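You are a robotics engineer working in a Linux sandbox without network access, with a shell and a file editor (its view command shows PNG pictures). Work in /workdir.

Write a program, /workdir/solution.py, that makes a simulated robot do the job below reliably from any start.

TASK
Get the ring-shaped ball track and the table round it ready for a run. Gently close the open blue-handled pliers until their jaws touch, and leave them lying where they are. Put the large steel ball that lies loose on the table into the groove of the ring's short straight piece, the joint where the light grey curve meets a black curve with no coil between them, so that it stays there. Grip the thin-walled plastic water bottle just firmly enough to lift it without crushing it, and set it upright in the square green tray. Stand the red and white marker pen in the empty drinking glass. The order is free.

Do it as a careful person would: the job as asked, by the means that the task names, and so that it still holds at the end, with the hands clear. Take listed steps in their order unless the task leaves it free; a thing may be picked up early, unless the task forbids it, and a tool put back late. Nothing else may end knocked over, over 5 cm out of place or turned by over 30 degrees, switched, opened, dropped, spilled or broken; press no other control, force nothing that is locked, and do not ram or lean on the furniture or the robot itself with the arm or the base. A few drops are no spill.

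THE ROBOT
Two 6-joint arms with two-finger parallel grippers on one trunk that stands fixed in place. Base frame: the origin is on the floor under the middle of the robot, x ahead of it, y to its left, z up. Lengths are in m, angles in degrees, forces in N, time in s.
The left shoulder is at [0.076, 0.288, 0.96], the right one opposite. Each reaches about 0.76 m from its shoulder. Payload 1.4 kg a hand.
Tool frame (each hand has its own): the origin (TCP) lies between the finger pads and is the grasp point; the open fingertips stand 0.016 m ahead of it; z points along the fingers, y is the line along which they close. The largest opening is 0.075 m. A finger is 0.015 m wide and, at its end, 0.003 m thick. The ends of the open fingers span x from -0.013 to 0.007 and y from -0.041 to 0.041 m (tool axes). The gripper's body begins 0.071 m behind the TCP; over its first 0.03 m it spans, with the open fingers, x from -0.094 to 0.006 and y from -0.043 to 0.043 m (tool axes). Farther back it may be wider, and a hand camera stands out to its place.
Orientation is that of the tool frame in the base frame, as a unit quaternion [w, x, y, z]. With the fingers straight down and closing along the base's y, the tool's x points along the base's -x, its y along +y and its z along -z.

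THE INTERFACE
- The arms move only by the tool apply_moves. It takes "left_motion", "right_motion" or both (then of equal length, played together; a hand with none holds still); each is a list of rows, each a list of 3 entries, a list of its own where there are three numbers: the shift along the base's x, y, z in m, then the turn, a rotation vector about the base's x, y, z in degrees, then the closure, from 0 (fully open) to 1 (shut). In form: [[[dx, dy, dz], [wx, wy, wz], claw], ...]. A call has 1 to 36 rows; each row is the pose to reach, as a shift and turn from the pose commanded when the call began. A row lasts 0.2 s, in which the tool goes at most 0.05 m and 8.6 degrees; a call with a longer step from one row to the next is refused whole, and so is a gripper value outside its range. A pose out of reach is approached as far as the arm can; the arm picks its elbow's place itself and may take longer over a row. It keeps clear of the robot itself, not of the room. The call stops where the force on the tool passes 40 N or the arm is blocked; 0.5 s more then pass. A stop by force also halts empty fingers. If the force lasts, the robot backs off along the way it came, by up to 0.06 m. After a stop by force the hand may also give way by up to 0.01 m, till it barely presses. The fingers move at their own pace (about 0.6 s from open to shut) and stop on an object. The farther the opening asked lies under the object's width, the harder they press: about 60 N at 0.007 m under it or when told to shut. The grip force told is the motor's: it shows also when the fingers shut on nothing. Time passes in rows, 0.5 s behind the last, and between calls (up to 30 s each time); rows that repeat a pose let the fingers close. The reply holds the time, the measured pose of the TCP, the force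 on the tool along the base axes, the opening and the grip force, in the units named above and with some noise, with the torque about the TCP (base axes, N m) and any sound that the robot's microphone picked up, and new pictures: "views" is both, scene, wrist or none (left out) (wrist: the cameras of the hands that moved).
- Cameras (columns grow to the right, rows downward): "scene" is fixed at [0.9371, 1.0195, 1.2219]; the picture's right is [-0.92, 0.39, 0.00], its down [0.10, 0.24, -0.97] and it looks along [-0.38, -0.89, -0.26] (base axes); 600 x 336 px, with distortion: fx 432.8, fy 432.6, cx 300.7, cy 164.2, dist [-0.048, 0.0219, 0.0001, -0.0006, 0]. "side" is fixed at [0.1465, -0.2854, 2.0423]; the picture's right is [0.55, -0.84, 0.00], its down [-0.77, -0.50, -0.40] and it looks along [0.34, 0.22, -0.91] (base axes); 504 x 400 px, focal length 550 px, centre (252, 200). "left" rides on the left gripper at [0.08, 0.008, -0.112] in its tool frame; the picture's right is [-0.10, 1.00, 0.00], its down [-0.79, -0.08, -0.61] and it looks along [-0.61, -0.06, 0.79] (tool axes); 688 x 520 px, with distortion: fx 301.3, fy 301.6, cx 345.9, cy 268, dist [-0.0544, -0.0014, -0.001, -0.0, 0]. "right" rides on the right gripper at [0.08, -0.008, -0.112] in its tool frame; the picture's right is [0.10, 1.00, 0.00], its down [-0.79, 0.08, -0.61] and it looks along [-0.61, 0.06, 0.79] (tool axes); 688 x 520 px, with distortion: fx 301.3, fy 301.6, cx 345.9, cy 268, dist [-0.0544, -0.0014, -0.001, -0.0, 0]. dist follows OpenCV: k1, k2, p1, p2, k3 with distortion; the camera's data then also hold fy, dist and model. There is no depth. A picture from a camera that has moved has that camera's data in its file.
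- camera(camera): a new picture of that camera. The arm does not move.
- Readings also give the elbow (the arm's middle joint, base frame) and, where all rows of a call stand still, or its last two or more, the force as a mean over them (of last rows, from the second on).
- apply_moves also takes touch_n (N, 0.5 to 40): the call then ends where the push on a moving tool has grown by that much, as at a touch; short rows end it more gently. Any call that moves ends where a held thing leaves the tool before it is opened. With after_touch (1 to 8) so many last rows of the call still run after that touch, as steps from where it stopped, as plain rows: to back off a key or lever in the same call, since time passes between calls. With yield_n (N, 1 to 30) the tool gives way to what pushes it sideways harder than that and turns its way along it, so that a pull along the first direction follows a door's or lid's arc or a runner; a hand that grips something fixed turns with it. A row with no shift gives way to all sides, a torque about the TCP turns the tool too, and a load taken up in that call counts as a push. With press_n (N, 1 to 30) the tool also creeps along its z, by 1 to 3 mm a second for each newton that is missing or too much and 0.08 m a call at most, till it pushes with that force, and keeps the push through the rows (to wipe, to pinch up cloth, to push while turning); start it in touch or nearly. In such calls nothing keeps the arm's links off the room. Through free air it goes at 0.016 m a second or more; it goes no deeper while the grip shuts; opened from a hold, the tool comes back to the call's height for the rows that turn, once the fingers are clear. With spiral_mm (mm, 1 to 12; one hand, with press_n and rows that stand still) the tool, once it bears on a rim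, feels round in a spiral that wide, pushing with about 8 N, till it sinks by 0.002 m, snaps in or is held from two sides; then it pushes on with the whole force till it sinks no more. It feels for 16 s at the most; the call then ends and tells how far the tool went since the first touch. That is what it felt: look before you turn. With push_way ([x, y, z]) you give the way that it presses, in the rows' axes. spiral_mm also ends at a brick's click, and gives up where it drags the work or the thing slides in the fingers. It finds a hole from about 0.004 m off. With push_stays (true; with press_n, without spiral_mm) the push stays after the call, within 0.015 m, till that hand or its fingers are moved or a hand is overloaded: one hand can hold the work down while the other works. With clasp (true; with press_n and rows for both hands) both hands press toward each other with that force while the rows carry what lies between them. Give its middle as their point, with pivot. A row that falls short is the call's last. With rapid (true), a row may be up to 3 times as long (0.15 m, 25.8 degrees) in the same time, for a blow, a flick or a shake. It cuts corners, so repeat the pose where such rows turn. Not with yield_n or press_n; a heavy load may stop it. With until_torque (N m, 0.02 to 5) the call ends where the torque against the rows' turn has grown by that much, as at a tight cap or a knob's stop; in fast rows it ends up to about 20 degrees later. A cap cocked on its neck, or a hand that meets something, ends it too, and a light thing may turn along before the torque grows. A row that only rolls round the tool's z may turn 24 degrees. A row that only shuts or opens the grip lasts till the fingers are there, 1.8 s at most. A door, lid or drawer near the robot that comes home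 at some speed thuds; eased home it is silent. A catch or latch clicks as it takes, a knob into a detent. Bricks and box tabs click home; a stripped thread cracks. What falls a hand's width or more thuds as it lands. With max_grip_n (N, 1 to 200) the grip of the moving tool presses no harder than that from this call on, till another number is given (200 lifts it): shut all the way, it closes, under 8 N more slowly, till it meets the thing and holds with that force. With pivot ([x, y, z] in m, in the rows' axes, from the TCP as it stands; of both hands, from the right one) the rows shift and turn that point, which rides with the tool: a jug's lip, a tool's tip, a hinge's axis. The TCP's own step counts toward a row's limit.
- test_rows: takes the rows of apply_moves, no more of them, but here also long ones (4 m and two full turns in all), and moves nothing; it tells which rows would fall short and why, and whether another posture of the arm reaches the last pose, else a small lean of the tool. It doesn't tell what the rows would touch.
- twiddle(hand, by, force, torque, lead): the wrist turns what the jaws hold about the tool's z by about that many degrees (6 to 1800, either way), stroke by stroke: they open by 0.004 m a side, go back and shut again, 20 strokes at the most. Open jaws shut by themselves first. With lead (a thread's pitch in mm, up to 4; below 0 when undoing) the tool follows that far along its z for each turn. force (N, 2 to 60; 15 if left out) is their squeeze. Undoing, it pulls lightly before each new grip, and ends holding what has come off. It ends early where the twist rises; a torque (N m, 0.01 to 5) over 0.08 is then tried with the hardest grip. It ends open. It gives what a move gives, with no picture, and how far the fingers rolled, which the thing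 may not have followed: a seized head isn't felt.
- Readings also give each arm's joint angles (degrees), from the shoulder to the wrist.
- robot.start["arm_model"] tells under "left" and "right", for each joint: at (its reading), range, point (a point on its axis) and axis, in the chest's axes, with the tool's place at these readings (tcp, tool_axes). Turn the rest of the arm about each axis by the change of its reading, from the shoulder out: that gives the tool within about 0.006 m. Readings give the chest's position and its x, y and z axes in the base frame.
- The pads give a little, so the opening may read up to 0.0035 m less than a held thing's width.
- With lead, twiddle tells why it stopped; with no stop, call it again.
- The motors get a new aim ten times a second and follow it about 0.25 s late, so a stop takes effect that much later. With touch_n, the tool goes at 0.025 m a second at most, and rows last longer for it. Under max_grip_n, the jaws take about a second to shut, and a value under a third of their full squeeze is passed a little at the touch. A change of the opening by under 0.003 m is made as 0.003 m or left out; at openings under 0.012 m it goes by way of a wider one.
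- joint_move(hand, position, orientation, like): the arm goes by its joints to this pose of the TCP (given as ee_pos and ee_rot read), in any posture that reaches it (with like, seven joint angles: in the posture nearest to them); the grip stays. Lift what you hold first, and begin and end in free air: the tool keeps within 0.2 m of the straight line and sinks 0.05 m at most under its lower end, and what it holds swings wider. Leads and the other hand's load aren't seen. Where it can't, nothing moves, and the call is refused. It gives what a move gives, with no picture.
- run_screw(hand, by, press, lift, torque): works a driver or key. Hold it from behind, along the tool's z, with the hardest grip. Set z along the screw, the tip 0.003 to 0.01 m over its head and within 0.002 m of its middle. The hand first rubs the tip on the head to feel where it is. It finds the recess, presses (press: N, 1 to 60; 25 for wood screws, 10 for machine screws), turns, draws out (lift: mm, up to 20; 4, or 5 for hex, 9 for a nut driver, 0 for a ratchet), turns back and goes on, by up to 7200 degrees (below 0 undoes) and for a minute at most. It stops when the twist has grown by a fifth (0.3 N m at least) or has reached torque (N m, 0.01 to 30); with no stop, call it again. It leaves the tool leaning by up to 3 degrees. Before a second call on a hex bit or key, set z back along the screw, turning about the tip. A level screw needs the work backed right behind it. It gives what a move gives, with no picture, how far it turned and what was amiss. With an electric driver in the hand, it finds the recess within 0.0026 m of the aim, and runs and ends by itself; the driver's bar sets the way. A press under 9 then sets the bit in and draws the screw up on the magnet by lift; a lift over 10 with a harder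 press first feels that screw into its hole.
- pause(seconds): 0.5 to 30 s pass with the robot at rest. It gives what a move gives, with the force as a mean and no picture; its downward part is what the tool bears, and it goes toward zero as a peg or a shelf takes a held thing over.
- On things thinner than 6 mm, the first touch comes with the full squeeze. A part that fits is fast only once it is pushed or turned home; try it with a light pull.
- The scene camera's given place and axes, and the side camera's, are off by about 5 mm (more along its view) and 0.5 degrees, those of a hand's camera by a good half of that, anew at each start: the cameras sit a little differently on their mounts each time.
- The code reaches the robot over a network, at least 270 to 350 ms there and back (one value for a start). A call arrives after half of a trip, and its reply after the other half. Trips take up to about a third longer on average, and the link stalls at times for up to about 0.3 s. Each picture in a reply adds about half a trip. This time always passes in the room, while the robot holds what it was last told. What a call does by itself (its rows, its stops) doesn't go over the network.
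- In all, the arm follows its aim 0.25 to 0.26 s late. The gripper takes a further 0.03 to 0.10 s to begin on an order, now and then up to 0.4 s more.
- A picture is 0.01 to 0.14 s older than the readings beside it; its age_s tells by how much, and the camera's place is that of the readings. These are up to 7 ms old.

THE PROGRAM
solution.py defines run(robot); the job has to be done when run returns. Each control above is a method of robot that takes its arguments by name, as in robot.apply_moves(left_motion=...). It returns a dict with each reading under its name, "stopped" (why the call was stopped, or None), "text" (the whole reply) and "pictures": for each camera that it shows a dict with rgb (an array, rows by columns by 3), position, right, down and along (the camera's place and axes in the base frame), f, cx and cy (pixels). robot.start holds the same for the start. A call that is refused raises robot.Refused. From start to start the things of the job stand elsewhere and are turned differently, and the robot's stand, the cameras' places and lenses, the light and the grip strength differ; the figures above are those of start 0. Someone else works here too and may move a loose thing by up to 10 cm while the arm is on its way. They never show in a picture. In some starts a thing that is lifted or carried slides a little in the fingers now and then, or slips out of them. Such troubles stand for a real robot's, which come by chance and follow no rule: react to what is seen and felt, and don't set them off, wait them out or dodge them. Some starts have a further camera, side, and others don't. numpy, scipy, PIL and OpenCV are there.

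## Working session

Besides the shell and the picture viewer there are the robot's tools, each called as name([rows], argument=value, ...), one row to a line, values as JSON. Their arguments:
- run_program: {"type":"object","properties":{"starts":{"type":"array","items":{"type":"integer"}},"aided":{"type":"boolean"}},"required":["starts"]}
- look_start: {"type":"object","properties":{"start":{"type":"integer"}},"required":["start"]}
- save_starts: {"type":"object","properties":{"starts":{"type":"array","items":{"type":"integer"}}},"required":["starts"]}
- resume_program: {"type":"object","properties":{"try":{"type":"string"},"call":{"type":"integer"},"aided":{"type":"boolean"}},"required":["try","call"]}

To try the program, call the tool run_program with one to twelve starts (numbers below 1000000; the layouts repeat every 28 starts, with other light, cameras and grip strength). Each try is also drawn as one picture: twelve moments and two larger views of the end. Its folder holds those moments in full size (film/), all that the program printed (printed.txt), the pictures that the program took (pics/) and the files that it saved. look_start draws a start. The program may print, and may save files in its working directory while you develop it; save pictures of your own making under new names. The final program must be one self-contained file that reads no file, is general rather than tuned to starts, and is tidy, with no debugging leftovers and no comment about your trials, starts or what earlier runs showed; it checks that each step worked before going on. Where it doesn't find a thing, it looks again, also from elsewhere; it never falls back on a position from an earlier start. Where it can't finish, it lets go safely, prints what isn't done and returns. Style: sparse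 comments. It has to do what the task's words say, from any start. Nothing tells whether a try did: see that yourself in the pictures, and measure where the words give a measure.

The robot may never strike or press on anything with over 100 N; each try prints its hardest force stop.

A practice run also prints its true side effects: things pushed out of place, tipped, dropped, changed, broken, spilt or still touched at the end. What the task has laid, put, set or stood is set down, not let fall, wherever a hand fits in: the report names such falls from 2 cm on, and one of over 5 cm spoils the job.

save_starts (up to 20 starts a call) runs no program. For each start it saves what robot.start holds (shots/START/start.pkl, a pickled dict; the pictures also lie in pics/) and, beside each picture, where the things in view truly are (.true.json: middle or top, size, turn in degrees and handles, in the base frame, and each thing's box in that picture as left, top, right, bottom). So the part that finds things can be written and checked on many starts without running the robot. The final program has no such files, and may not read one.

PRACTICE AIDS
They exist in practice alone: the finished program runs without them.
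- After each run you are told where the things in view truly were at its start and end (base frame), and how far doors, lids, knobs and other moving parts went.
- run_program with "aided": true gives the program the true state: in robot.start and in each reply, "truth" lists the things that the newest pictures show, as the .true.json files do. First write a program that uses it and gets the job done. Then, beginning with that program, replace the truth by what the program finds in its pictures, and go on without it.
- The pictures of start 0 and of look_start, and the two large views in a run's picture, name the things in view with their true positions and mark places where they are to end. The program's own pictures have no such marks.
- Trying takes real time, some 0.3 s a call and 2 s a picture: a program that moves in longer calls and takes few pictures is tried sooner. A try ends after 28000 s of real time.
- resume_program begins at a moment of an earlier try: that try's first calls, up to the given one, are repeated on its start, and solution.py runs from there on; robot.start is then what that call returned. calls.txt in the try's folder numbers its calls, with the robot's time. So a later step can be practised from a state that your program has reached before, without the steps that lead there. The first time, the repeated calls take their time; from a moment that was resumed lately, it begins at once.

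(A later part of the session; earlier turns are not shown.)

```bash
cd /workdir; cat src/f_job.py
```

```text
# ---------------------------------------------------------------- the scene

OVERVIEW = [[48, 43, 49, 51, -33, 105], [21, 34, 56, 64, 23, -95]]
SURVEY = [[60, 5, 86, 81, -48, 86], OVERVIEW[0], [12, 22, 69, 47, 9, 107], [30, 0, 95, 65, 0, 0],
          [35, 30, 60, 75, 0, -45], OVERVIEW[1], [9, -10, 121, 11, 28, -107]]
TRUNK = post(np.array([0, -0.4, 0]), np.array([0, 0.4, 0]), 0.12, 0.88)
PLACED = {"pen": ("standing pen", "glass", find_standing_pen), "ball": ("seated ball", "ring", find_seated_ball)}


class Job:
    def __init__(self, robot):
        self.robot, self.reading = robot, robot.start
        self.calibration, self.things = None, {}
        self.on_table, self.doubted, self.slips = [], {}, Counter()
        self.arms = {hand: Arm(self, hand) for hand in HANDS}

    def call(self, name, **arguments):
        try:
            self.reading = getattr(self.robot, name)(**arguments)
        except self.robot.Refused as refusal:
            raise Failed(f"{name} was refused: {refusal}")
        return self.reading

    def thing(self, name):
        if name not in self.things:
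            raise NoWay(f"no {name} in sight")
        return self.things[name]

    def solids(self, but=()):
        table = [] if "table" in but else [lambda points: points[..., 2] - self.calibration.table]
        return table + [TRUNK] + [solid for name, thing in self.things.items() if name not in but
                                  for solid in solids_of(name, thing)]

    def pictures_from(self, postures):
        views = []
        for arm in self.arms.values():
            arm.park()
        for arm in self.arms.values():
            for q in postures:
                arm.glide(np.linspace(arm.joints, mirrored(arm.hand, q), 24))
                views.append(arm.look())
            arm.glide(np.linspace(arm.joints, mirrored(arm.hand, PARK), 24))
        return views

    def calibrate(self):
        for _ in range(3):
            self.calibration = None
            self.calibration = Calibration(self.pictures_from(SURVEY))
            if self.calibration.support > 400:
                break

    def look_round(self):
        """Finds all things anew, from further viewpoints if some are missing."""
        self.things = {}
        for postures in (OVERVIEW, SURVEY[2:5:2], SURVEY[::3]):
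            views = self.pictures_from(postures)
            if all([self.look_for(name, views) for name in KINDS]):
                break

    def look_for(self, name, views):
        placed, holder, find_placed = PLACED.get(name, (name, None, None))
        if name in self.things or placed in self.things:
            return True
        if holder in self.things and (thing := find_placed(views, self.things[holder])):
            self.things[placed] = thing
            return True

        def free(points):
            return np.min([solid(points + 0.004 * UP) for solid in self.solids(but=["table"])], 0) > 0.005

        thing = find(name, views, np.array([0.6, 0, self.calibration.table]), 0.33, free if name == "ball" else None)
        if thing:
            self.things[name] = thing
            outline = circle(CURVE_RADIUS, 12) + [0, CURVE_RADIUS + STRAIGHT / 2] if name == "ring" else [(0, 0)]
            self.on_table += [thing.point(*point)[:2] for point in outline]
        return bool(thing)

    def doubt(self, name):
        """Whether a thing that does not show may have been moved; not so where it was missed and then found again."""
        at, before = self.thing(name).at, self.doubted.get(name, np.inf)
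        self.doubted[name] = at
        return norm(at - before) > 0.01

    def confirm(self, name, view, p, r):
        """Finds a thing anew near its known place, and moves a pose along with it."""
        old = self.thing(name)
        new = find_close(name, view, old)
        if not new and self.doubt(name):
            raise Failed(f"no {name} at the known place")
        new = self.things[name] = new or old
        turned = turn(2, new.yaw - old.yaw)
        return new.at + turned @ (p - old.at), turned @ r

    def find_again(self, name, watcher):
        """Looks from two sides for a thing that someone has moved."""
        old, views = self.thing(name), []
        for _ in range(2):
            watcher.aim(old.at + np.c_[circle(0.12, 4), np.full(4, 0.04)], 58, unlike=views)
            views.append(watcher.look())
        new = find(name, views, old.at, 0.13)
        if not new:
            raise Failed(f"lost sight of the {name}")
        self.things[name] = new


# ---------------------------------------------------------------- picking up and putting down

HOVER = 0.06
CARRY = 0.045
SPARE = 0.018
BOTTLE_WEIGHT = 3.1


def cheapest(costs, what):
    if not np.isfinite(costs).any():
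        raise NoWay(f"no way to {what}")
    return np.unravel_index(np.argmin(costs), np.shape(costs))


def over_table(job, centre, r, gap):
    """Tool positions that have a point between the fingers and the fingertips just over the table."""
    tips = grid([-0.008, 0.007], [-gap / 2 - 0.003, gap / 2 + 0.003], [0.016])
    depth = (centre[..., 2] + (r[..., 2, :] @ tips.T).min(-1) - job.calibration.table - 0.002) / r[..., 2, 2]
    return centre - depth[..., None] * r[..., 2]


def rate_grips(arm, name, centre, r, width):
    return arm.rate(over_table(arm.job, centre, r, width + SPARE), r, HOVER * UP, width + SPARE, [name])


def come_down(arm, name, centre, r, width):
    """Brings the open fingers down round a point of a thing on the table, after a close look at it."""
    job, gap = arm.job, width + SPARE
    arm.open(gap)
    arm.approach(over_table(job, centre, r, gap) + HOVER * UP, r)
    centre, r = job.confirm(name, arm.look(), centre, r)
    p = over_table(job, centre, r, gap)
    arm.reach(p + 0.022 * UP, r)
    arm.lower(p, r)
    return centre, r


def pick_up(arm, name, centre, r, width):
    centre, r = come_down(arm, name, centre, r, width)
    arm.open(width + 0.006)
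    arm.lower(over_table(arm.job, centre, r, width + 0.006), r)
    arm.squeeze(25)
    if not width - 0.005 < arm.gap < width + 0.004:
        raise Failed(f"the fingers missed the {name}")
    # The thing lines up with the pads; its x is taken toward the camera's side.
    r = arm.pose()[1]
    arm.job.thing(name).yaw = bearing(np.cross(UP, r[:, 1]))
    arm.hold(name)
    arm.back_out()


def free_places(job, name, thing):
    """Places and turns at which a thing would lie free, among the places where things have been seen."""
    x, y, spin = grid(np.linspace(-0.24, 0.24, 17), np.linspace(-0.24, 0.24, 17), range(-180, 180, 15)).T
    at, yaw = thing.at + np.c_[x, y, 0 * x], thing.yaw + spin
    balls = moved(LOADS[name], at, turn(2, yaw))
    effort = 3 * np.hypot(x, y) + np.abs(spin) / 180
    among = Delaunay(job.on_table, qhull_options="QJ").find_simplex(balls[..., :2]).min(1) >= 0
    keep = np.flatnonzero(among | (effort < 0.01))
    room = clearance(balls[keep], job.solids(but=["table", name]))
    keep, room = keep[room > 0.005], room[room > 0.005]
    return at[keep], yaw[keep], effort[keep] + ramp(room, 0.025, 0.005)


def way_back(r):
    return -0.07 * unit(r[..., 2] * [1, 1, 0])


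def lifted_pose(arm):
    """The hand's pose with the bottle at carrying height; outside the tray, it draws back a little to ease the arm."""
    job, (at, axes) = arm.job, arm.carried()
    p, r = arm.placing(np.r_[at[:2], job.calibration.table + CARRY], turn(2, bearing(axes[:, 0])))
    return p + 0.25 * way_back(r) * (norm(at - job.thing("tray").at) > 0.07), r


def put_down(arm, at, yaw, cost):
    """Sets the held thing down at the best of these places."""
    bottle, gap = arm.holding == "bottle", min(arm.gap + 0.014, FULL_GAP)
    p, r = arm.placing(at, turn(2, yaw))
    k, = cheapest(cost + arm.rate(p, r, way_back(r) if bottle else HOVER * UP, gap), f"put the {arm.holding} down")
    p, r = p[k], r[k]
    if bottle:
        arm.hop(arm.solve(*lifted_pose(arm)), p, r, CARRY, BOTTLE_WEIGHT)
        arm.way_out = p + way_back(r), r
    else:
        arm.approach(p + HOVER * UP, r)
        arm.reach(p + 0.015 * UP, r, within=0.004, pace=0.2)
        arm.lower(p, r, within=0.002, tries=2)
    arm.open(gap, rows=4)
    arm.back_out()


def let_go(job):
    """Frees both hands after a mishap and takes them back."""
    for arm in job.arms.values():
        for _ in range(4):
            with suppress(Failed):
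                if arm.holding:
                    arm.back_out()
                    put_down(arm, *free_places(job, arm.holding, arm.picked))
        with suppress(Failed):
            arm.open(arm.gap + 0.02, rows=4)
            arm.back_out()
    go_back(job)


def go_back(job):
    for arm in 2 * list(job.arms.values()):
        with suppress(NoWay):
            arm.errors = job.calibration.errors[arm.hand]
            arm.travel(mirrored(arm.hand, PARK))
```

```bash
cd /workdir; cat src/g_tasks.py
```

```text
# ---------------------------------------------------------------- the pliers

def pliers_shut(job):
    return "pliers" in job.things and job.things["pliers"].opening <= 2


def close_pliers(job):
    """Pinches the jaws: squeezing the slanted handles would drive the pliers out of their place."""
    pliers, arms = job.thing("pliers"), list(job.arms.values())
    around, tilt = grid((0, 180), range(-30, 45, 5)).T
    r = tool_axes(pliers.yaw + around, tilt)
    centre, width = pliers.point(0.024, 0, 0.005), 0.02
    costs = [rate_grips(arm, "pliers", centre, r, width) + np.abs(tilt) / 30 + around / 360 for arm in arms]
    hand, k = cheapest(costs, "reach the pliers")
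    arm = arms[hand]
    come_down(arm, "pliers", centre, r[k], width)
    arm.open(0.0125, rows=8, max_grip_n=7)
    for gap in np.linspace(0.0095, 0.0055, 5):
        arm.open(gap)
        arm.rest()
        if arm.grip > 3 and arm.gap < 0.0115:
            break
    arm.open(arm.gap + 0.016, rows=4)
    arm.back_out()


# ---------------------------------------------------------------- the ball

def ball_seated(job):
    return "seated ball" in job.things


def seat_ball(job):
    ball, ring, arms = job.thing("ball"), job.thing("ring"), list(job.arms.values())
    width = 2 * BALL_RADIUS
    around, tilt, lean = grid((0, 180), range(-20, 50, 5), (15, 20, 25, 30)).T
    # The groove opens toward the inside of the ring, and the hand leans the same way.
    over_groove = turn(2, ring.yaw) @ turn(0, -lean) @ tool_axes(around, tilt)
    mouth = ring.point(0, 0.002, 0.069)
    release = [arm.rate(mouth - 0.009 * over_groove[..., 2], over_groove, 0.04 * UP, width + 0.008, ["ring"])
               + np.abs(tilt) / 40 + np.abs(lean - 25) / 20 for arm in arms]
    heading, tilt, roll = grid(range(-90, 91, 15), range(0, 50, 5), range(-90, 91, 15)).T
    r = tool_axes(heading, tilt, roll)
    centre = ball.point(0, 0, BALL_RADIUS)
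    costs = [rate_grips(arm, "ball", centre, r, width) + tilt / 30 + 5 * np.abs(r[:, 2, 1]) + np.abs(roll) / 300 + cost.min()
             for arm, cost in zip(arms, release)]
    hand, k = cheapest(costs, "bring the ball to the groove")
    arm = arms[hand]
    pick_up(arm, "ball", centre, r[k], width)
    r = over_groove[release[hand].argmin()]
    p = mouth - r @ arm.load[0, :3]
    arm.approach(p + 0.04 * UP, r)
    arm.look()  # refits the arm's errors for this posture
    arm.reach(p + 0.008 * UP, r)
    arm.lower(p, r)
    arm.open(width + 0.008, rows=4)
    arm.rest()
    arm.back_out()


# ---------------------------------------------------------------- the bottle

BOTTLE_FORCE = 6
# Under the load, the hand flexes outward by about this much, which its motors do not read.
BOTTLE_FLEX = 0.008
# The robot gives up a command if a call ends with the hand farther than about this from it.
MOST_TRAIL = 0.075


def bottle_in_tray(job):
    bottle, tray = job.things.get("bottle"), job.things.get("tray")
    return bool(bottle and tray) and np.abs((bottle.at - tray.at) @ turn(2, tray.yaw)).max() < 0.021


def rate_in_tray(arm, p, r):
    return np.maximum(*(arm.rate(p, r, away, FULL_GAP, ["bottle"]) for away in (way_back(r), CARRY * UP)))


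def plan_bottle(job):
    """The arm, and its poses at the bottle and at the tray."""
    bottle, tray = job.thing("bottle"), job.thing("tray")
    heading, tilt, height, depth = grid(range(-90, 91, 5), (70, 75, 80, 85), (0.1, 0.112), (-0.008, 0, 0.005, 0.01)).T
    r = tool_axes(heading, tilt)
    p = bottle.at + height[:, None] * UP - depth[:, None] * r[..., 2]
    cost = 40 * (depth + 0.008) + 2 * (depth > 0.008) + np.abs(tilt - 80) / 20 + 20 * (height - 0.1)
    spin, plans = turn(2, np.arange(-90, 91, 5)), []
    for arm in job.arms.values():
        costs = arm.rate(p, r, way_back(r), FULL_GAP, ["bottle"]) + cost
        for k in np.argsort(costs)[:min(30, np.isfinite(costs).sum())]:
            p1, r1 = tray.at + spin @ (p[k] - bottle.at), spin @ r[k]
            total = costs[k] + rate_in_tray(arm, p1, r1) + norm(r1[..., 2] - r[k][:, 2]) / 2
            plans.append((total.min(), arm, p[k], r[k], p1[total.argmin()], r1[total.argmin()]))
    k, = cheapest([plan[0] for plan in plans], "bring the bottle to the tray")
    return plans[k][1:]


def bottle_shift(job, views):
    """How far the bottle stands from its known place, by where the rays to its lid meet; the first view counts most."""
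    lid = job.thing("bottle").point(0, 0, LID_HEIGHT)
    firmness, pull = 0.01 * np.eye(3), np.zeros(3)
    for view, weight in zip(views, (1, 0.2)):
        ray = lid_ray(view, lid, 0.018)
        if ray is not None:
            across = weight * (np.eye(3) - np.outer(ray, ray))
            firmness, pull = firmness + across, pull + across @ (view.at - lid)
        elif evidence([view], yellow, [lid[None, None]]).item() < 0 and job.doubt("bottle"):
            raise Failed("no bottle at the known place")
    return np.linalg.solve(firmness, pull) * [1, 1, 0]


def bottle_slid(arm, view):
    """Tells by its lid whether the bottle has slid down in the fingers, and notes how it sits now."""
    at, axes = arm.carried()
    lid = at + LID_HEIGHT * axes[:, 2]
    ray = lid_ray(view, lid, 0.04)
    if ray is None:
        return False
    across = UP - ray * ray[2]
    drop = (lid - view.at) @ across / across[2]
    if drop > 0.011:
        arm.held = arm.held[0] - drop * arm.held[1][:, 2], arm.held[1]
    return drop > 0.011


def grip_bottle(job):
    arm, p, r, p1, r1 = plan_bottle(job)
    bottle, tray, watcher = job.thing("bottle"), job.thing("tray"), arm.other
    arm.approach(p + way_back(r), r)
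    way = arm.line(arm.solve(p + CARRY * UP, r), p1 + CARRY * UP, r1, 5)
    swept = arm.balls(way[slack(way) > 0], np.r_[PALM, moved(LOADS["bottle"], r.T @ (bottle.at - p), r.T)])
    watcher.aim([bottle.point(0, 0, BOTTLE_TOP + CARRY), tray.point(0, 0, BOTTLE_TOP + CARRY), tray.at], 33, clear_of=[swept])
    shift = bottle_shift(job, [arm.look(), watcher.look()])
    bottle.at, p = bottle.at + shift, p + shift
    for share in (0.65, 0.3):
        arm.reach(p + share * way_back(r), r, within=0.002, pace=0.2)
        bottle_shift(job, [watcher.look()])
    arm.reach(p, r, within=0.002, pace=0.2)
    arm.squeeze(BOTTLE_FORCE)
    if not 2 * BOTTLE_RADIUS - 0.01 < arm.gap < 2 * BOTTLE_RADIUS + 0.004:
        raise Failed("the fingers missed the bottle")
    if job.slips["bottle"]:
        arm.squeeze(BOTTLE_FORCE + 2 * min(job.slips["bottle"], 3))
    arm.hold("bottle")
    arm.held[0][2] += BOTTLE_FLEX
    arm.way_out = None
    return arm


def pose_in_tray(arm):
    p, r = arm.placing(arm.job.thing("tray").point(0, 0, 0.002), turn(2, np.arange(-180, 180, 5)))
    k, = cheapest(rate_in_tray(arm, p, r) + norm(r[..., 2] - arm.pose()[1][:, 2]) / 2, "reach the tray")
    return p[k], r[k]


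def tray_moved(job, watcher, view):
    if tray_in_place(view, job.thing("tray")) or not job.doubt("tray"):
        return False
    job.find_again("tray", watcher)
    return True


def carry_watched(arm):
    """Brings the bottle down into the tray, looking at both on the way; returns the pose aimed at, if it got that far."""
    job, watcher, (p, r) = arm.job, arm.other, lifted_pose(arm)
    arm.weight = BOTTLE_WEIGHT
    if p[2] - arm.pose()[0][2] > 0.01:
        arm.slide(p, r, 0.2)
    if bottle_slid(arm, watcher.look()):
        return None
    p, r = pose_in_tray(arm)
    arm.travel(arm.solve(p + CARRY * UP, r), pace=0.35, straight=True, safe=0.015)
    view = watcher.look()
    if bottle_slid(arm, view) or tray_moved(job, watcher, view):
        return None
    arm.reach(p + 0.028 * UP, r, within=0.003, pace=0.2)
    arm.lower(p, r, within=0.004, tries=2)
    arm.hand_over()
    return p, r


def carry_at_once(arm):
    view = arm.other.look()
    bottle_slid(arm, view)
    tray_moved(arm.job, arm.other, view)
    p, r = pose_in_tray(arm)
    arm.hop(arm.solve(*lifted_pose(arm)), p, r, CARRY, BOTTLE_WEIGHT)
    return p, r


def move_bottle(job):
    arm = grip_bottle(job)
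    trail = norm(forward(arm.hand, arm.joints + BOTTLE_WEIGHT * arm.sag(arm.joints))[0] - arm.pose()[0])
    carry = carry_watched if trail < MOST_TRAIL else carry_at_once
    for _ in range(6):
        try:
            aim = carry(arm)
        except Blocked:
            aim, carry = None, carry_at_once
        arm.rest()
        if aim and arm.pose()[0][2] - aim[0][2] < 0.011 and norm((arm.pose()[0] - aim[0])[:2]) < 0.02:
            break
    else:
        raise Failed("the bottle does not come to stand in the tray")
    arm.open(rows=4)
    arm.rest()
    arm.slide(arm.pose()[0] + way_back(aim[1]), aim[1], 0.3)


# ---------------------------------------------------------------- the pen

PEN_WIDTH = 2 * PEN_RADIUS
PEN_FOOT = np.array([PEN_HALF, 0, PEN_RADIUS])


def pen_standing(job):
    return "standing pen" in job.things


def pen_grips(at, yaw, reach, pitch, lean):
    """The point to grip and the tool's axes, so far from the end that yaw points to."""
    centre = at + PEN_RADIUS * UP + np.asarray(PEN_HALF - reach)[..., None] * level(yaw)
    return centre, turn(2, yaw) @ turn(0, lean) @ tool_axes(180, pitch)


def in_glass(arm, foot, axes):
    """The best tool pose, its way out and its cost, for standing the pen on its foot (in the tool frame)."""
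    heading, ahead, aside = grid(range(-90, 91, 10), (-10, 0, 8, 15, 22), (-12, 0, 12)).T
    standing = turn(2, heading) @ turn(1, ahead) @ turn(0, aside)
    along, r = standing[..., 2], standing @ turn(2, 180) @ turn(1, 90) @ axes.T
    p = arm.job.thing("glass").point(0, 0, GLASS_FLOOR) - 0.04 * along * [1, 1, 0] - r @ foot
    away = 0.115 * unit(along + UP)
    costs = arm.rate(p, r, away, 0.04) + np.abs(ahead - 10) / 20 + np.abs(aside) / 15
    return (values[costs.argmin()] for values in (p, r, away, costs))


def rate_pen(arm, at, yaw, reach, pitch, lean=0):
    """Cost of taking the pen with each of these grips and standing it in the glass."""
    onward = np.zeros(len(yaw))
    for hold in np.unique(np.c_[reach, pitch], axis=0):
        axes = tool_axes(180, hold[1]).T
        *_, onward[(reach == hold[0]) & (pitch == hold[1])] = in_glass(arm, 0.01 * UP + hold[0] * axes[:, 0], axes)
    cost = rate_grips(arm, "pen", *pen_grips(at, yaw, reach, pitch, lean), PEN_WIDTH)
    return cost + onward + np.abs(pitch) / 40 + np.abs(lean) / 12 + 10 * (reach - 0.095)


def turn_pen(job, least):
    """Lays the pen down where it is easier to take by its end; False if no place makes it cost less than least."""
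    pen, arms = job.thing("pen"), list(job.arms.values())
    at, yaw, effort = free_places(job, "pen", pen)
    each = np.ones(len(yaw))
    later = np.min([rate_pen(arm, at, yaw + end, reach * each, pitch * each) for arm in arms for end in (0, 180)
                    for reach, pitch in ((0.108, 15), (0.108, 0), (0.12, -10), (0.12, -20))], 0)
    good = np.argsort(later + effort / 2)[:min(300, np.sum(later < least))]
    at, yaw, later = at[good], yaw[good], later[good] + effort[good] / 2
    end, reach, pitch, lean = grid((0, 180), (0.05, 0.068, 0.086), range(-45, 46, 15), range(-45, 46, 15)).T
    centre, r = pen_grips(pen.at, pen.yaw + end, reach, pitch, lean)
    costs = np.array([rate_grips(arm, "pen", centre, r, PEN_WIDTH) + np.abs(pitch) / 40 + np.abs(lean) / 20
                      + 20 * np.abs(reach - PEN_HALF) for arm in arms])
    totals = np.full(costs.shape, np.inf)
    for hand, k in zip(*np.unravel_index(np.argsort(costs, None)[:30], costs.shape)):
        there = pen_grips(at, yaw + end[k], reach[k], pitch[k], lean[k])
        totals[hand, k] = costs[hand, k] + np.min(later + rate_grips(arms[hand], "pen", *there, PEN_WIDTH), initial=np.inf)
    if totals.min() == np.inf:
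        return False
    hand, k = cheapest(totals, "turn the pen")
    pick_up(arms[hand], "pen", centre[k], r[k], PEN_WIDTH)
    put_down(arms[hand], at, yaw + end[k], later)
    return True


def pen_slid(arm, view):
    """Tells whether the pen has turned in the fingers by more than a picture's error, and notes how it sits now."""
    along, aside, angle = grid(np.linspace(-0.012, 0.024, 10), np.linspace(-0.009, 0.009, 7), range(-45, 46, 3)).T
    (at, axes), (p, r), spin = arm.held, arm.pose(), turn(1, angle)
    middles = np.einsum("nij,nj->ni", spin, at + PEN_RADIUS * axes[:, 2] + along[:, None] * axes[:, 0])
    lengthwise = spin @ axes[:, 0] @ r.T
    scores = pen_scores([view], p + middles @ r.T + aside[:, None] * unit(np.cross(lengthwise, p - view.at)), lengthwise)
    if scores.max() < max(0.3, scores[np.abs(angle) < 8].max() + 0.12):
        return False
    arm.held = spin[scores.argmax()] @ at, spin[scores.argmax()] @ axes
    return True


def stand_pen(job):
    pen, arms = job.thing("pen"), list(job.arms.values())
    end, reach, pitch, lean = grid((0, 180), (0.095, 0.108, 0.12), range(-30, 41, 10), range(-20, 21, 10)).T
    costs = np.array([rate_pen(arm, pen.at, pen.yaw + end, reach, pitch, lean) for arm in arms])
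    if costs.min() > 4 and turn_pen(job, costs.min() - 1.5):
        return
    hand, k = cheapest(costs, "bring the pen to the glass")
    arm, watcher = arms[hand], arms[hand].other
    pick_up(arm, "pen", *pen_grips(pen.at, pen.yaw + end[k], reach[k], pitch[k], lean[k]), PEN_WIDTH)
    for _ in range(4):
        glass = job.thing("glass")
        p, r, away, cost = in_glass(arm, arm.held[0] + arm.held[1] @ PEN_FOOT, arm.held[1])
        cheapest([cost], "reach the glass")
        arm.approach(p + away, r)
        rim = glass.at + np.c_[circle(GLASS_RADIUS, 3), np.full(3, GLASS_TOP)]
        watcher.aim(np.r_[rim, [glass.point(0, 0, 0.25)]], 48, clear_of=[arm.body(arm.solve(p, r))])
        arm.look()  # refits the arm's errors for this posture
        arm.reach(p + 0.95 * away, r, within=0.003)
        view = watcher.look(at_load=True)
        if pen_slid(arm, view):
            continue
        try:
            p, r = job.confirm("glass", view, p, r)
            break
        except Failed:
            job.find_again("glass", watcher)
    else:
        raise Failed("the pen does not come over the glass")
    arm.reach(p + 0.8 * away, r, within=0.003)
    arm.slide(p + 0.1 * away, r, 0.3)
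    arm.lower(p, r, within=0.003, tries=2)
    if arm.pose()[0][2] - p[2] > 0.035:
        raise Failed("the pen does not go into the glass")
    arm.open(0.045, rows=5)
    arm.rest()
    arm.back_out()
    if standing := find_standing_pen([watcher.look()], job.thing("glass")):
        job.things["standing pen"] = standing


# ---------------------------------------------------------------- the job

STEPS = {
    "close the pliers": (pliers_shut, close_pliers),
    "put the ball in the groove": (ball_seated, seat_ball),
    "set the bottle in the tray": (bottle_in_tray, move_bottle),
    "stand the pen in the glass": (pen_standing, stand_pen),
}
MOST_TRIES = 6


def undone(job):
    return [step for step, (done, _) in STEPS.items() if not done(job)]


def run(robot):
    job, tries = Job(robot), Counter()
    try:
        job.calibrate()
        job.look_round()
        while steps := [step for step in undone(job) if tries[step] < MOST_TRIES]:
            # A step that does not work waits for the others, which may clear its way.
            step = min(steps, key=lambda step: tries[step] // 2)
            tries[step] += 1
            try:
                STEPS[step][1](job)
                go_back(job)
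            except Failed as failure:
                print(f"{step}: {failure}")
                tries[step] += isinstance(failure, NoWay)
                let_go(job)
            job.look_round()
    except Failed as failure:
        print(f"giving up: {failure}")
    print("not done: " + ", ".join(undone(job)) if undone(job) else "all done")
```

```bash
cd /workdir; cat src/c_see.py src/d_solids.py
```

```text
# ---------------------------------------------------------------- finding things

@dataclass
class Thing:
    at: np.ndarray
    yaw: float = 0.0
    score: float = 0.0
    opening: float = 0.0

    def point(self, x, y=0.0, z=0.0):
        return self.at + turn(2, self.yaw) @ [x, y, z]


def tint(view):
    """Log colours relative to the wood."""
    logs = np.log(cv2.GaussianBlur(view.rgb.astype(np.float32), (0, 0), 0.6) + 10)
    some = logs[::4, ::4][view.layer(unhidden)[::4, ::4] > 0]
    r, g, b = some.T
    wood = (r - g > 0.04) & (r - g < 0.35) & (g - b > 0.02) & (g - b < 0.5) & (g > 4.3) & (r < 5.55)
    usual = np.median(some[wood], 0) if wood.sum() > 300 else np.log([190, 155, 130], dtype=np.float32)
    return np.moveaxis(logs - usual, -1, 0)


def ramp(value, low, high):
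    return np.clip((value - low) / (high - low), 0, 1)


def red(view):
    r, g, b = view.layer(tint)
    return ramp(r - g, 0.15, 0.5) * ramp(g - b, 0.45, 0.25)


def green(view):
    r, g, b = view.layer(tint)
    return ramp(g - r, 0.3, 0.7) * ramp(g - b, -0.2, -0.05)


def blue(view):
    r, g, b = view.layer(tint)
    return ramp(b - g, 0.3, 0.7)


def yellow(view):
    r, g, b = view.layer(tint)
    return ramp(g - b, 0.2, 0.6) * ramp(g - r, 0.3, 0.18)


def pale(view):
    r, g, b = view.layer(tint)
    return ramp(b - r, 0.05, 0.35)


def black(view):
    return ramp(view.layer(tint)[1], -0.5, -1.0)


def grey(view):
    return view.layer(pale) * (1 - view.layer(black))


def solid(view):
    return np.maximum(view.layer(pale), view.layer(black))


def hairline(view):
    return ramp(cv2.morphologyEx(view.layer(tint)[1], cv2.MORPH_BLACKHAT, np.ones((7, 7), np.uint8)), 0.03, 0.3)


# A pattern is a list of (layer, height, weight, points): where, in the thing's own frame, the layer
# should show (weight above 0) or should not (weight below 0).

def beside(curve, *offsets):
    """The curve moved to its left by each offset."""
    left = unit(np.gradient(curve, axis=0))[:, ::-1] * [-1, 1]
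    return np.concatenate([curve + offset * left for offset in offsets])


def edge(layer, height, curve, offsets, weight=1.0):
    """The layer shows to the left of the curve and not to its right."""
    return [(layer, height, side * weight, beside(curve, *side * np.array(offsets))) for side in (1, -1)]


def stretch(x0, x1, y=0.0, count=8):
    return np.c_[np.linspace(x0, x1, count), np.full(count, y)]


def tray_pattern():
    sides = [stretch(-0.043, 0.043, -TRAY_HALF, 5) @ turn(2, a)[:2, :2] for a in (0, 90, 180, 270)]
    pattern = [(green, 0.01, 4, circle(0.035, 12)), (green, 0.01, -4, circle(0.085, 12))]
    return pattern + [part for z in (0, TRAY_TOP) for side in sides for part in edge(green, z, side, (0.001, 0.003))]


def bottle_pattern():
    pattern = [(yellow, BOTTLE_TOP - 0.009, 2, circle(0.008, 8)), (yellow, BOTTLE_TOP - 0.009, -2, circle(0.04))]
    for z in (BOTTLE_TOP, BOTTLE_TOP - 0.02):
        pattern += [(yellow, z, 1, circle(0.0135)), (yellow, z, -1, circle(0.0175))]
    return pattern


def glass_pattern():
    around = np.r_[circle(GLASS_RADIUS - 0.004, 40), circle(GLASS_RADIUS + 0.004, 40)]
    return [(hairline, GLASS_TOP, 1, circle(GLASS_RADIUS, 60)), (hairline, GLASS_TOP, -1, around)]


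def ball_pattern():
    # The ball mirrors the wood in its lower part, so its pale patch lies above its middle.
    patch, around = np.r_[circle(0.002, 6), circle(0.004, 12)], np.r_[circle(0.009), circle(0.012), circle(0.017)]
    return [(pale, 0.0125, 1, patch), (solid, 0.0125, -2, around)]


def pen_pattern():
    cap, barrel = stretch(0.026, 0.066), stretch(-0.056, 0.016)
    ends = grid([-0.072, 0.072, -0.075, 0.075], [-0.004, 0.004])
    return [(red, PEN_RADIUS, 3, beside(cap, -0.007, -0.003, 0.003, 0.007)),
            (red, PEN_RADIUS, -2, beside(cap, -0.014, -0.011, 0.011, 0.014)),
            (red, PEN_RADIUS, 1, grid([-0.066, -0.063], [-0.004, 0.004])), (red, PEN_RADIUS, -1, ends),
            (red, PEN_RADIUS, -1, grid([-0.057, 0.018], [-0.004, 0.004])),
            (grey, PEN_RADIUS, 2, beside(barrel, -0.006, -0.002, 0.002, 0.006)),
            (grey, PEN_RADIUS, -2, beside(barrel, -0.014, -0.011, 0.011, 0.014))]


def pliers_handles(opening):
    handle = HANDLE @ turn(2, opening / 2)[:2, :2]
    return handle, handle * [1, -1]


def pliers_pattern(opening):
    jaw = stretch(0.008, 0.034, 0.002) @ turn(2, -opening / 2)[:2, :2]
    jaws, around = np.r_[jaw, circle(0.005, 8)], np.r_[beside(jaw, 0.007), circle(0.011)[4:9]]
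    pattern = [(solid, 0.006, weight, np.r_[points, points * [1, -1]]) for weight, points in ((1.5, jaws), (-1.5, around))]
    for handle in pliers_handles(opening):
        beyond = [2 * handle[0] - handle[1], 2.5 * handle[-1] - 1.5 * handle[-2]]
        pattern += [(blue, 0.005, 1, beside(handle, -0.003, 0, 0.003)),
                    (blue, 0.005, -1, np.r_[beside(handle, -0.0075, 0.0075), beyond])]
    return pattern


def track(inward, part, arc=38):
    """A line along the groove, moved inward; the origin is the middle of the straight piece."""
    if part == "straight":
        return stretch(-STRAIGHT / 2, STRAIGHT / 2, inward, 4)
    angles = np.linspace(*{"black": (-90 - arc, -100), "grey": (-87, arc - 90)}[part], 8)
    centre = [-STRAIGHT / 2 if part == "black" else STRAIGHT / 2, CURVE_RADIUS]
    return centre + (CURVE_RADIUS - inward) * level(angles)[:, :2]


def ring_pattern():
    both = [np.concatenate([track(y, part, 60) for part in ("black", "straight", "grey")]) for y in (-0.055, 0.05)]
    joint = [grid(-STRAIGHT / 2 + side * np.array([0.003, 0.007, 0.012]), [-0.028, -0.02]) for side in (-1, 1)]
    return [(black, 0.045, 2, beside(track(-0.005, "black", 60), -0.02, 0, 0.015)), (solid, 0.035, -2, both[0]),
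            (grey, 0.045, 2, beside(track(-0.005, "grey", 60), -0.02, 0, 0.015)), (solid, 0.035, -2, both[1]),
            (black, 0.048, 1, joint[0]), (black, 0.048, -1, joint[1])]


def groove_pattern():
    """The corners of the track's cross-section are its outline from one side or another."""
    pattern = []
    for inward, height, side in TRACK_CORNERS:
        line = np.concatenate([track(inward, part) for part in ("black", "straight", "grey")])
        pattern += edge(solid, height, line[::side], (0.0008, 0.002))
    for inward, height in ((-0.028, 0.046), (-0.018, 0.055), (0.018, 0.044)):
        pattern += edge(black, height, grid([-STRAIGHT / 2], [inward - 0.003, inward + 0.003]), (0.001, 0.003, 0.006), 0.2)
    return pattern


def evidence(views, layer, points):
    """From -1 to 1, whether the layer shows at points given for each view; 0 where they are hidden."""
    total, count = 0, 0
    for view, own in zip(views, points):
        pixels = view.project(own).astype(np.float32)
        seen = cv2.remap(view.layer(unhidden), pixels, None, cv2.INTER_NEAREST)
        total = total + seen * (2 * cv2.remap(view.layer(layer), pixels, None, cv2.INTER_LINEAR) - 1)
        count = count + seen
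    return total / (np.maximum(count, 1) + np.float32(0.05 * (len(views) - 1)))


def search(patterns, views, centre, reach, step, yaws, allowed=None):
    """The best fit within reach of the centre; patterns maps each opening to its pattern."""
    margin = int(max(norm(part[3]).max() for pattern in patterns.values() for part in pattern) / step) + 2
    size = 2 * int(reach / step) + 1
    ticks = step * (np.arange(size + 2 * margin) - size // 2 - margin)
    plane = (centre + np.stack(np.broadcast_arrays(ticks[:, None], ticks, 0), -1)).astype(np.float32)
    places = plane[margin:-margin, margin:-margin]
    barred = 0 if allowed is None else 2 * ~allowed(places)
    maps, best = {}, Thing(centre, score=-9)
    for (opening, pattern), yaw in product(patterns.items(), yaws):
        scores = np.zeros((size, size), np.float32)
        for layer, height, weight, points in pattern:
            if (layer, height) not in maps:
                maps[layer, height] = evidence(views, layer, [plane + height * UP] * len(views))
            cells = np.round(points @ turn(2, yaw)[:2, :2].T / step).astype(int) + margin
            scores += weight / len(cells) * sum(maps[layer, height][i:i + size, j:j + size] for i, j in cells)
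        scores = scores / sum(abs(part[2]) for part in pattern) - barred
        cell = np.unravel_index(scores.argmax(), scores.shape)
        if scores[cell] > best.score:
            best = Thing(places[cell].astype(float), float(yaw), float(scores[cell]), opening)
    return best


def lid_ray(view, lid, within):
    """The ray to the bottle's lid, if it shows near the given place; from below, it is a mere crescent."""
    scale = view.focal[0] / norm(lid - view.at)
    mask = cv2.morphologyEx((view.layer(yellow) > 0.4).astype(np.uint8), cv2.MORPH_CLOSE, np.ones((5, 5), np.uint8))
    _, _, stats, middles = cv2.connectedComponentsWithStats(mask)
    sizes = stats[:, cv2.CC_STAT_AREA] / (np.pi * (LID_RADIUS * scale) ** 2)
    sizes *= (sizes < 2.7) & (norm(middles - view.project(lid)) < within * scale)
    return view.axes @ view.local_rays(middles[sizes.argmax()])[0] if sizes.max() > 0.15 else None


def pen_scores(views, middles, axes):
    """How well pens with these middles and axes, either way round, fit the red in the pictures."""
    middles, axes = np.r_[middles, middles][:, None], np.r_[axes, -axes][:, None]
    sides = [unit(np.cross(axes, middles - view.at)) for view in views]
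    parts = [part[2:] for part in pen_pattern() if part[0] is red]
    scores = sum(weight * evidence(views, red, [middles + on[:, :1] * axes + on[:, 1:] * side for side in sides]).mean(1)
                 for weight, on in parts)
    return scores.reshape(2, -1).max(0) / sum(abs(weight) for weight, _ in parts)


def find_standing_pen(views, glass):
    disc = grid(np.linspace(-0.03, 0.03, 11), np.linspace(-0.03, 0.03, 11), [0])
    disc = disc[norm(disc) < 0.031]
    feet = np.repeat(disc, len(disc), 0) + glass.point(0, 0, GLASS_FLOOR + 0.004)
    axes = unit(np.tile(disc, (len(disc), 1)) + glass.point(0, 0, GLASS_TOP) - feet)
    scores = pen_scores(views, feet + PEN_HALF * axes, axes)
    return Thing(glass.at, bearing(axes[scores.argmax()]), scores.max()) if scores.max() > 0.3 else None


def find_seated_ball(views, ring):
    """The ball is a bright break in the dark band of the straight piece's groove."""
    places = ring.at + grid(np.linspace(-0.018, 0.018, 19), (-0.002, 0, 0.002, 0.004), [0.06]) @ turn(2, ring.yaw).T
    probes = places[:, None] + np.outer([-0.017, -0.014, -0.003, 0.003, 0.014, 0.017], level(ring.yaw))
    before, middle, behind = evidence(views, black, [probes] * len(views)).reshape(-1, 3, 2).mean(2).T
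    scores = (np.minimum(before, behind) - middle) / 2
    return Thing(places[scores.argmax()] - BALL_RADIUS * UP, 0, scores.max()) if scores.max() > 0.65 else None


def tray_in_place(view, tray):
    """Whether green shows along the tray's edges wherever they are in sight."""
    edges = [stretch(-0.045, 0.045, 0.045, 10) @ turn(2, tray.yaw + a)[:2, :2] for a in (0, 90, 180, 270)]
    points = np.array([tray.at + np.c_[edge, np.full(10, z)] for edge in edges for z in (0.004, TRAY_TOP - 0.003)])
    seen = evidence([view], green, [points])
    return np.sum(seen < -0.6) < 0.2 * np.sum(seen != 0)


@dataclass
class Kind:
    patterns: dict
    turns: float = 0
    least: float = 0.4
    least_close: float = 0.3
    fine: dict = None


KINDS = {
    "ring": Kind({0: ring_pattern()}, 360, 0.4, fine={0: groove_pattern()}),
    "tray": Kind({0: tray_pattern()}, 90, 0.3),
    "bottle": Kind({0: bottle_pattern()}, 0, 0.3),
    "glass": Kind({0: glass_pattern()}, 0, 0.2, 0.2),
    "pen": Kind({0: pen_pattern()}, 360, 0.45),
    "pliers": Kind({a: pliers_pattern(a) for a in (3, 14, 25)}, 360, 0.3,
                   fine={a: pliers_pattern(a) for a in range(-2, 33, 2)}),
    "ball": Kind({0: ball_pattern()}, 0, 0.62, 0.55),
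}


def find(name, views, centre, reach, allowed=None):
    kind = KINDS[name]
    rough = search(kind.patterns, views, centre, reach, 0.003 if kind.turns else 0.0015,
                   np.arange(0, max(kind.turns, 1), 5), allowed)
    if rough.score < kind.least:
        return None
    yaws = rough.yaw + (np.arange(-5, 5.1, 0.5) if kind.turns else np.zeros(1))
    thing = search(kind.fine or kind.patterns, views, rough.at, 0.009, 0.0006, yaws)
    thing.score = rough.score
    return thing


def find_close(name, view, old):
    """A thing as a close view shows it near its known place, if it does."""
    kind = KINDS[name]
    yaws = old.yaw + (np.arange(-8, 8.1, 1) if kind.turns else np.zeros(1))
    new = search(kind.fine or kind.patterns, [view], old.at, 0.012, 0.0008, yaws)
    if name == "pen":  # its ends may lie outside the picture
        new.at -= level(new.yaw) * ((new.at - old.at) @ level(new.yaw))
    return new if new.score > kind.least_close else None


# ---------------------------------------------------------------- obstacles

# The robot is covered by balls (x, y, z, radius); a solid is a function that gives the distance to it.
FINGER = np.array([[x, radius, z, radius]
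                   for z, back, radius in ((0.014, -0.007, 0.002), (0.007, -0.012, 0.002), (-0.003, -0.02, 0.003),
                                           (-0.015, -0.032, 0.004), (-0.029, -0.05, 0.007), (-0.046, -0.082, 0.012))
                   for x in np.linspace(back + radius, 0.007 - radius, 3 if z > -0.01 else 4)])
PALM = np.r_[grid(np.linspace(-0.082, -0.006, 4), np.linspace(-0.038, 0.038, 4), [-0.073], [0.015]),
             grid([-0.044], [0], [-0.1, -0.125, -0.15, -0.175], [0.032]), [[-0.083, 0, -0.098, 0.02]],
             grid([0.02, 0.05], [0], [-0.13], [0.015]), grid([0.086], [-0.008, 0.008], [-0.12], [0.019])]
UPPER_ARM_BALLS = grid([0], [0], [0.1, 0.18, 0.264], [0.05])
FOREARM_BALLS = np.r_[grid([0.05, 0.1, 0.15, 0.2], [0], [0.06], [0.042]), [[0.245, 0, 0.06, 0.04]]]
WRIST_BALLS = np.array([[0, 0, -0.074, 0.038], [0.065, 0, -0.074, 0.036], [0.04, 0, -0.03, 0.03]])
LOADS = {
    None: np.zeros((0, 4)),
    "ball": np.array([[0, 0, BALL_RADIUS, BALL_RADIUS]]),
    "pen": grid(np.linspace(PEN_RADIUS - PEN_HALF, PEN_HALF - PEN_RADIUS, 11), [0], [PEN_RADIUS], [PEN_RADIUS]),
    "bottle": np.r_[np.c_[circle(0.026, 10), np.full((10, 2), 0.006)], grid([0], [0], np.arange(0.033, 0.13, 0.024), [0.033]),
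                    [[0, 0, 0.16, 0.025], [0, 0, 0.198, 0.02]]],
}


def moved(balls, p, r):
    centres = p[..., None, :] + balls[:, :3] @ inverted(r)
    return np.concatenate([centres, np.broadcast_to(balls[:, 3:], centres.shape[:-1] + (1,))], -1)


def finger_balls(gap):
    one = FINGER + [0, gap / 2, 0, 0]
    return np.r_[one, one * [1, -1, 1, 1]]


def post(a, b, radius, height, wall=None):
    """An upright solid around the line from a to b on the table; hollow if its wall's thickness is given."""
    def distance(points):
        along, offset = (b - a)[:2], (points - a)[..., :2]
        share = np.clip(offset @ along / (along @ along + 1e-12), 0, 1)
        side = norm(offset - share[..., None] * along) - radius
        side = side if wall is None else np.abs(side + wall / 2) - wall / 2
        above = points[..., 2] - a[2] - height
        return np.where((side > 0) & (above > 0), np.hypot(side, above), np.maximum(side, above))

    return distance


def track_solid(ring):
    corners = np.array(TRACK_CORNERS)[:, :2]
    normals = unit(np.diff(corners, axis=0))[:, ::-1] * [-1, 1]

    def distance(points):
        local = (points - ring.point(0, CURVE_RADIUS + STRAIGHT / 2)) @ turn(2, ring.yaw)
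        inward = CURVE_RADIUS - norm(np.maximum(np.abs(local[..., :2]) - STRAIGHT / 2, 0))
        section = np.stack([inward, local[..., 2]], -1)
        return (section @ normals.T - np.sum(corners[:-1] * normals, 1)).max(-1)

    return distance


def solids_of(name, thing):
    point, at = thing.point, thing.at
    if name == "ring":
        reach = CURVE_RADIUS + STRAIGHT / 2
        coils = [point(-reach, reach), point(reach, reach), point(0, 2 * reach)]
        return [track_solid(thing), post(point(0, reach), point(0, reach), 0.11, 0.07),
                post(point(-0.031, -0.013), point(-0.031, -0.02), 0.007, 0.073),
                post(point(-0.031, 0.019), point(-0.031, 0.019), 0.007, 0.06)] + [post(c, c, 0.045, 0.08) for c in coils]
    if name == "tray":
        corners = [point(*corner) for corner in (TRAY_HALF - 0.002) * np.array([[1, 1], [1, -1], [-1, -1], [-1, 1]])]
        return [post(corners[k - 1], corners[k], 0.002, TRAY_TOP) for k in range(4)]
    if name == "bottle":
        return [post(at, at, radius, height) for radius, height in ((BOTTLE_RADIUS, 0.14), (0.027, 0.17), (0.018, BOTTLE_TOP))]
    if name == "glass":
        return [post(at, at, GLASS_RADIUS + 0.001, GLASS_TOP, wall=0.004)]
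    if name == "pen":
        return [post(point(-0.06), point(0.06), PEN_RADIUS, 2 * PEN_RADIUS)]
    if name == "standing pen":
        return [post(point(0.02), point(0.05), 0.014, 0.135)]
    if name in ("ball", "seated ball"):
        return [post(at, at, BALL_RADIUS, 2 * BALL_RADIUS)]
    handles = [[point(*handle[k]) for k in (0, 4, 7, -1)] for handle in pliers_handles(thing.opening)]
    return [post(at, point(0.034), 0.01, 0.008)] + [post(h[k], h[k + 1], 0.005, 0.01) for h in handles for k in range(3)]


def balls_solid(balls):
    def distance(points):
        squares = np.sum(points**2, -1)[..., None] - 2 * points @ balls[:, :3].T + np.sum(balls[:, :3] ** 2, 1)
        return (np.sqrt(np.abs(squares)) - balls[:, 3]).min(-1)

    return distance


def clearance(balls, solids):
    return np.min([(solid(balls[..., :3]) - balls[..., 3]).min(-1) for solid in solids], 0)
```

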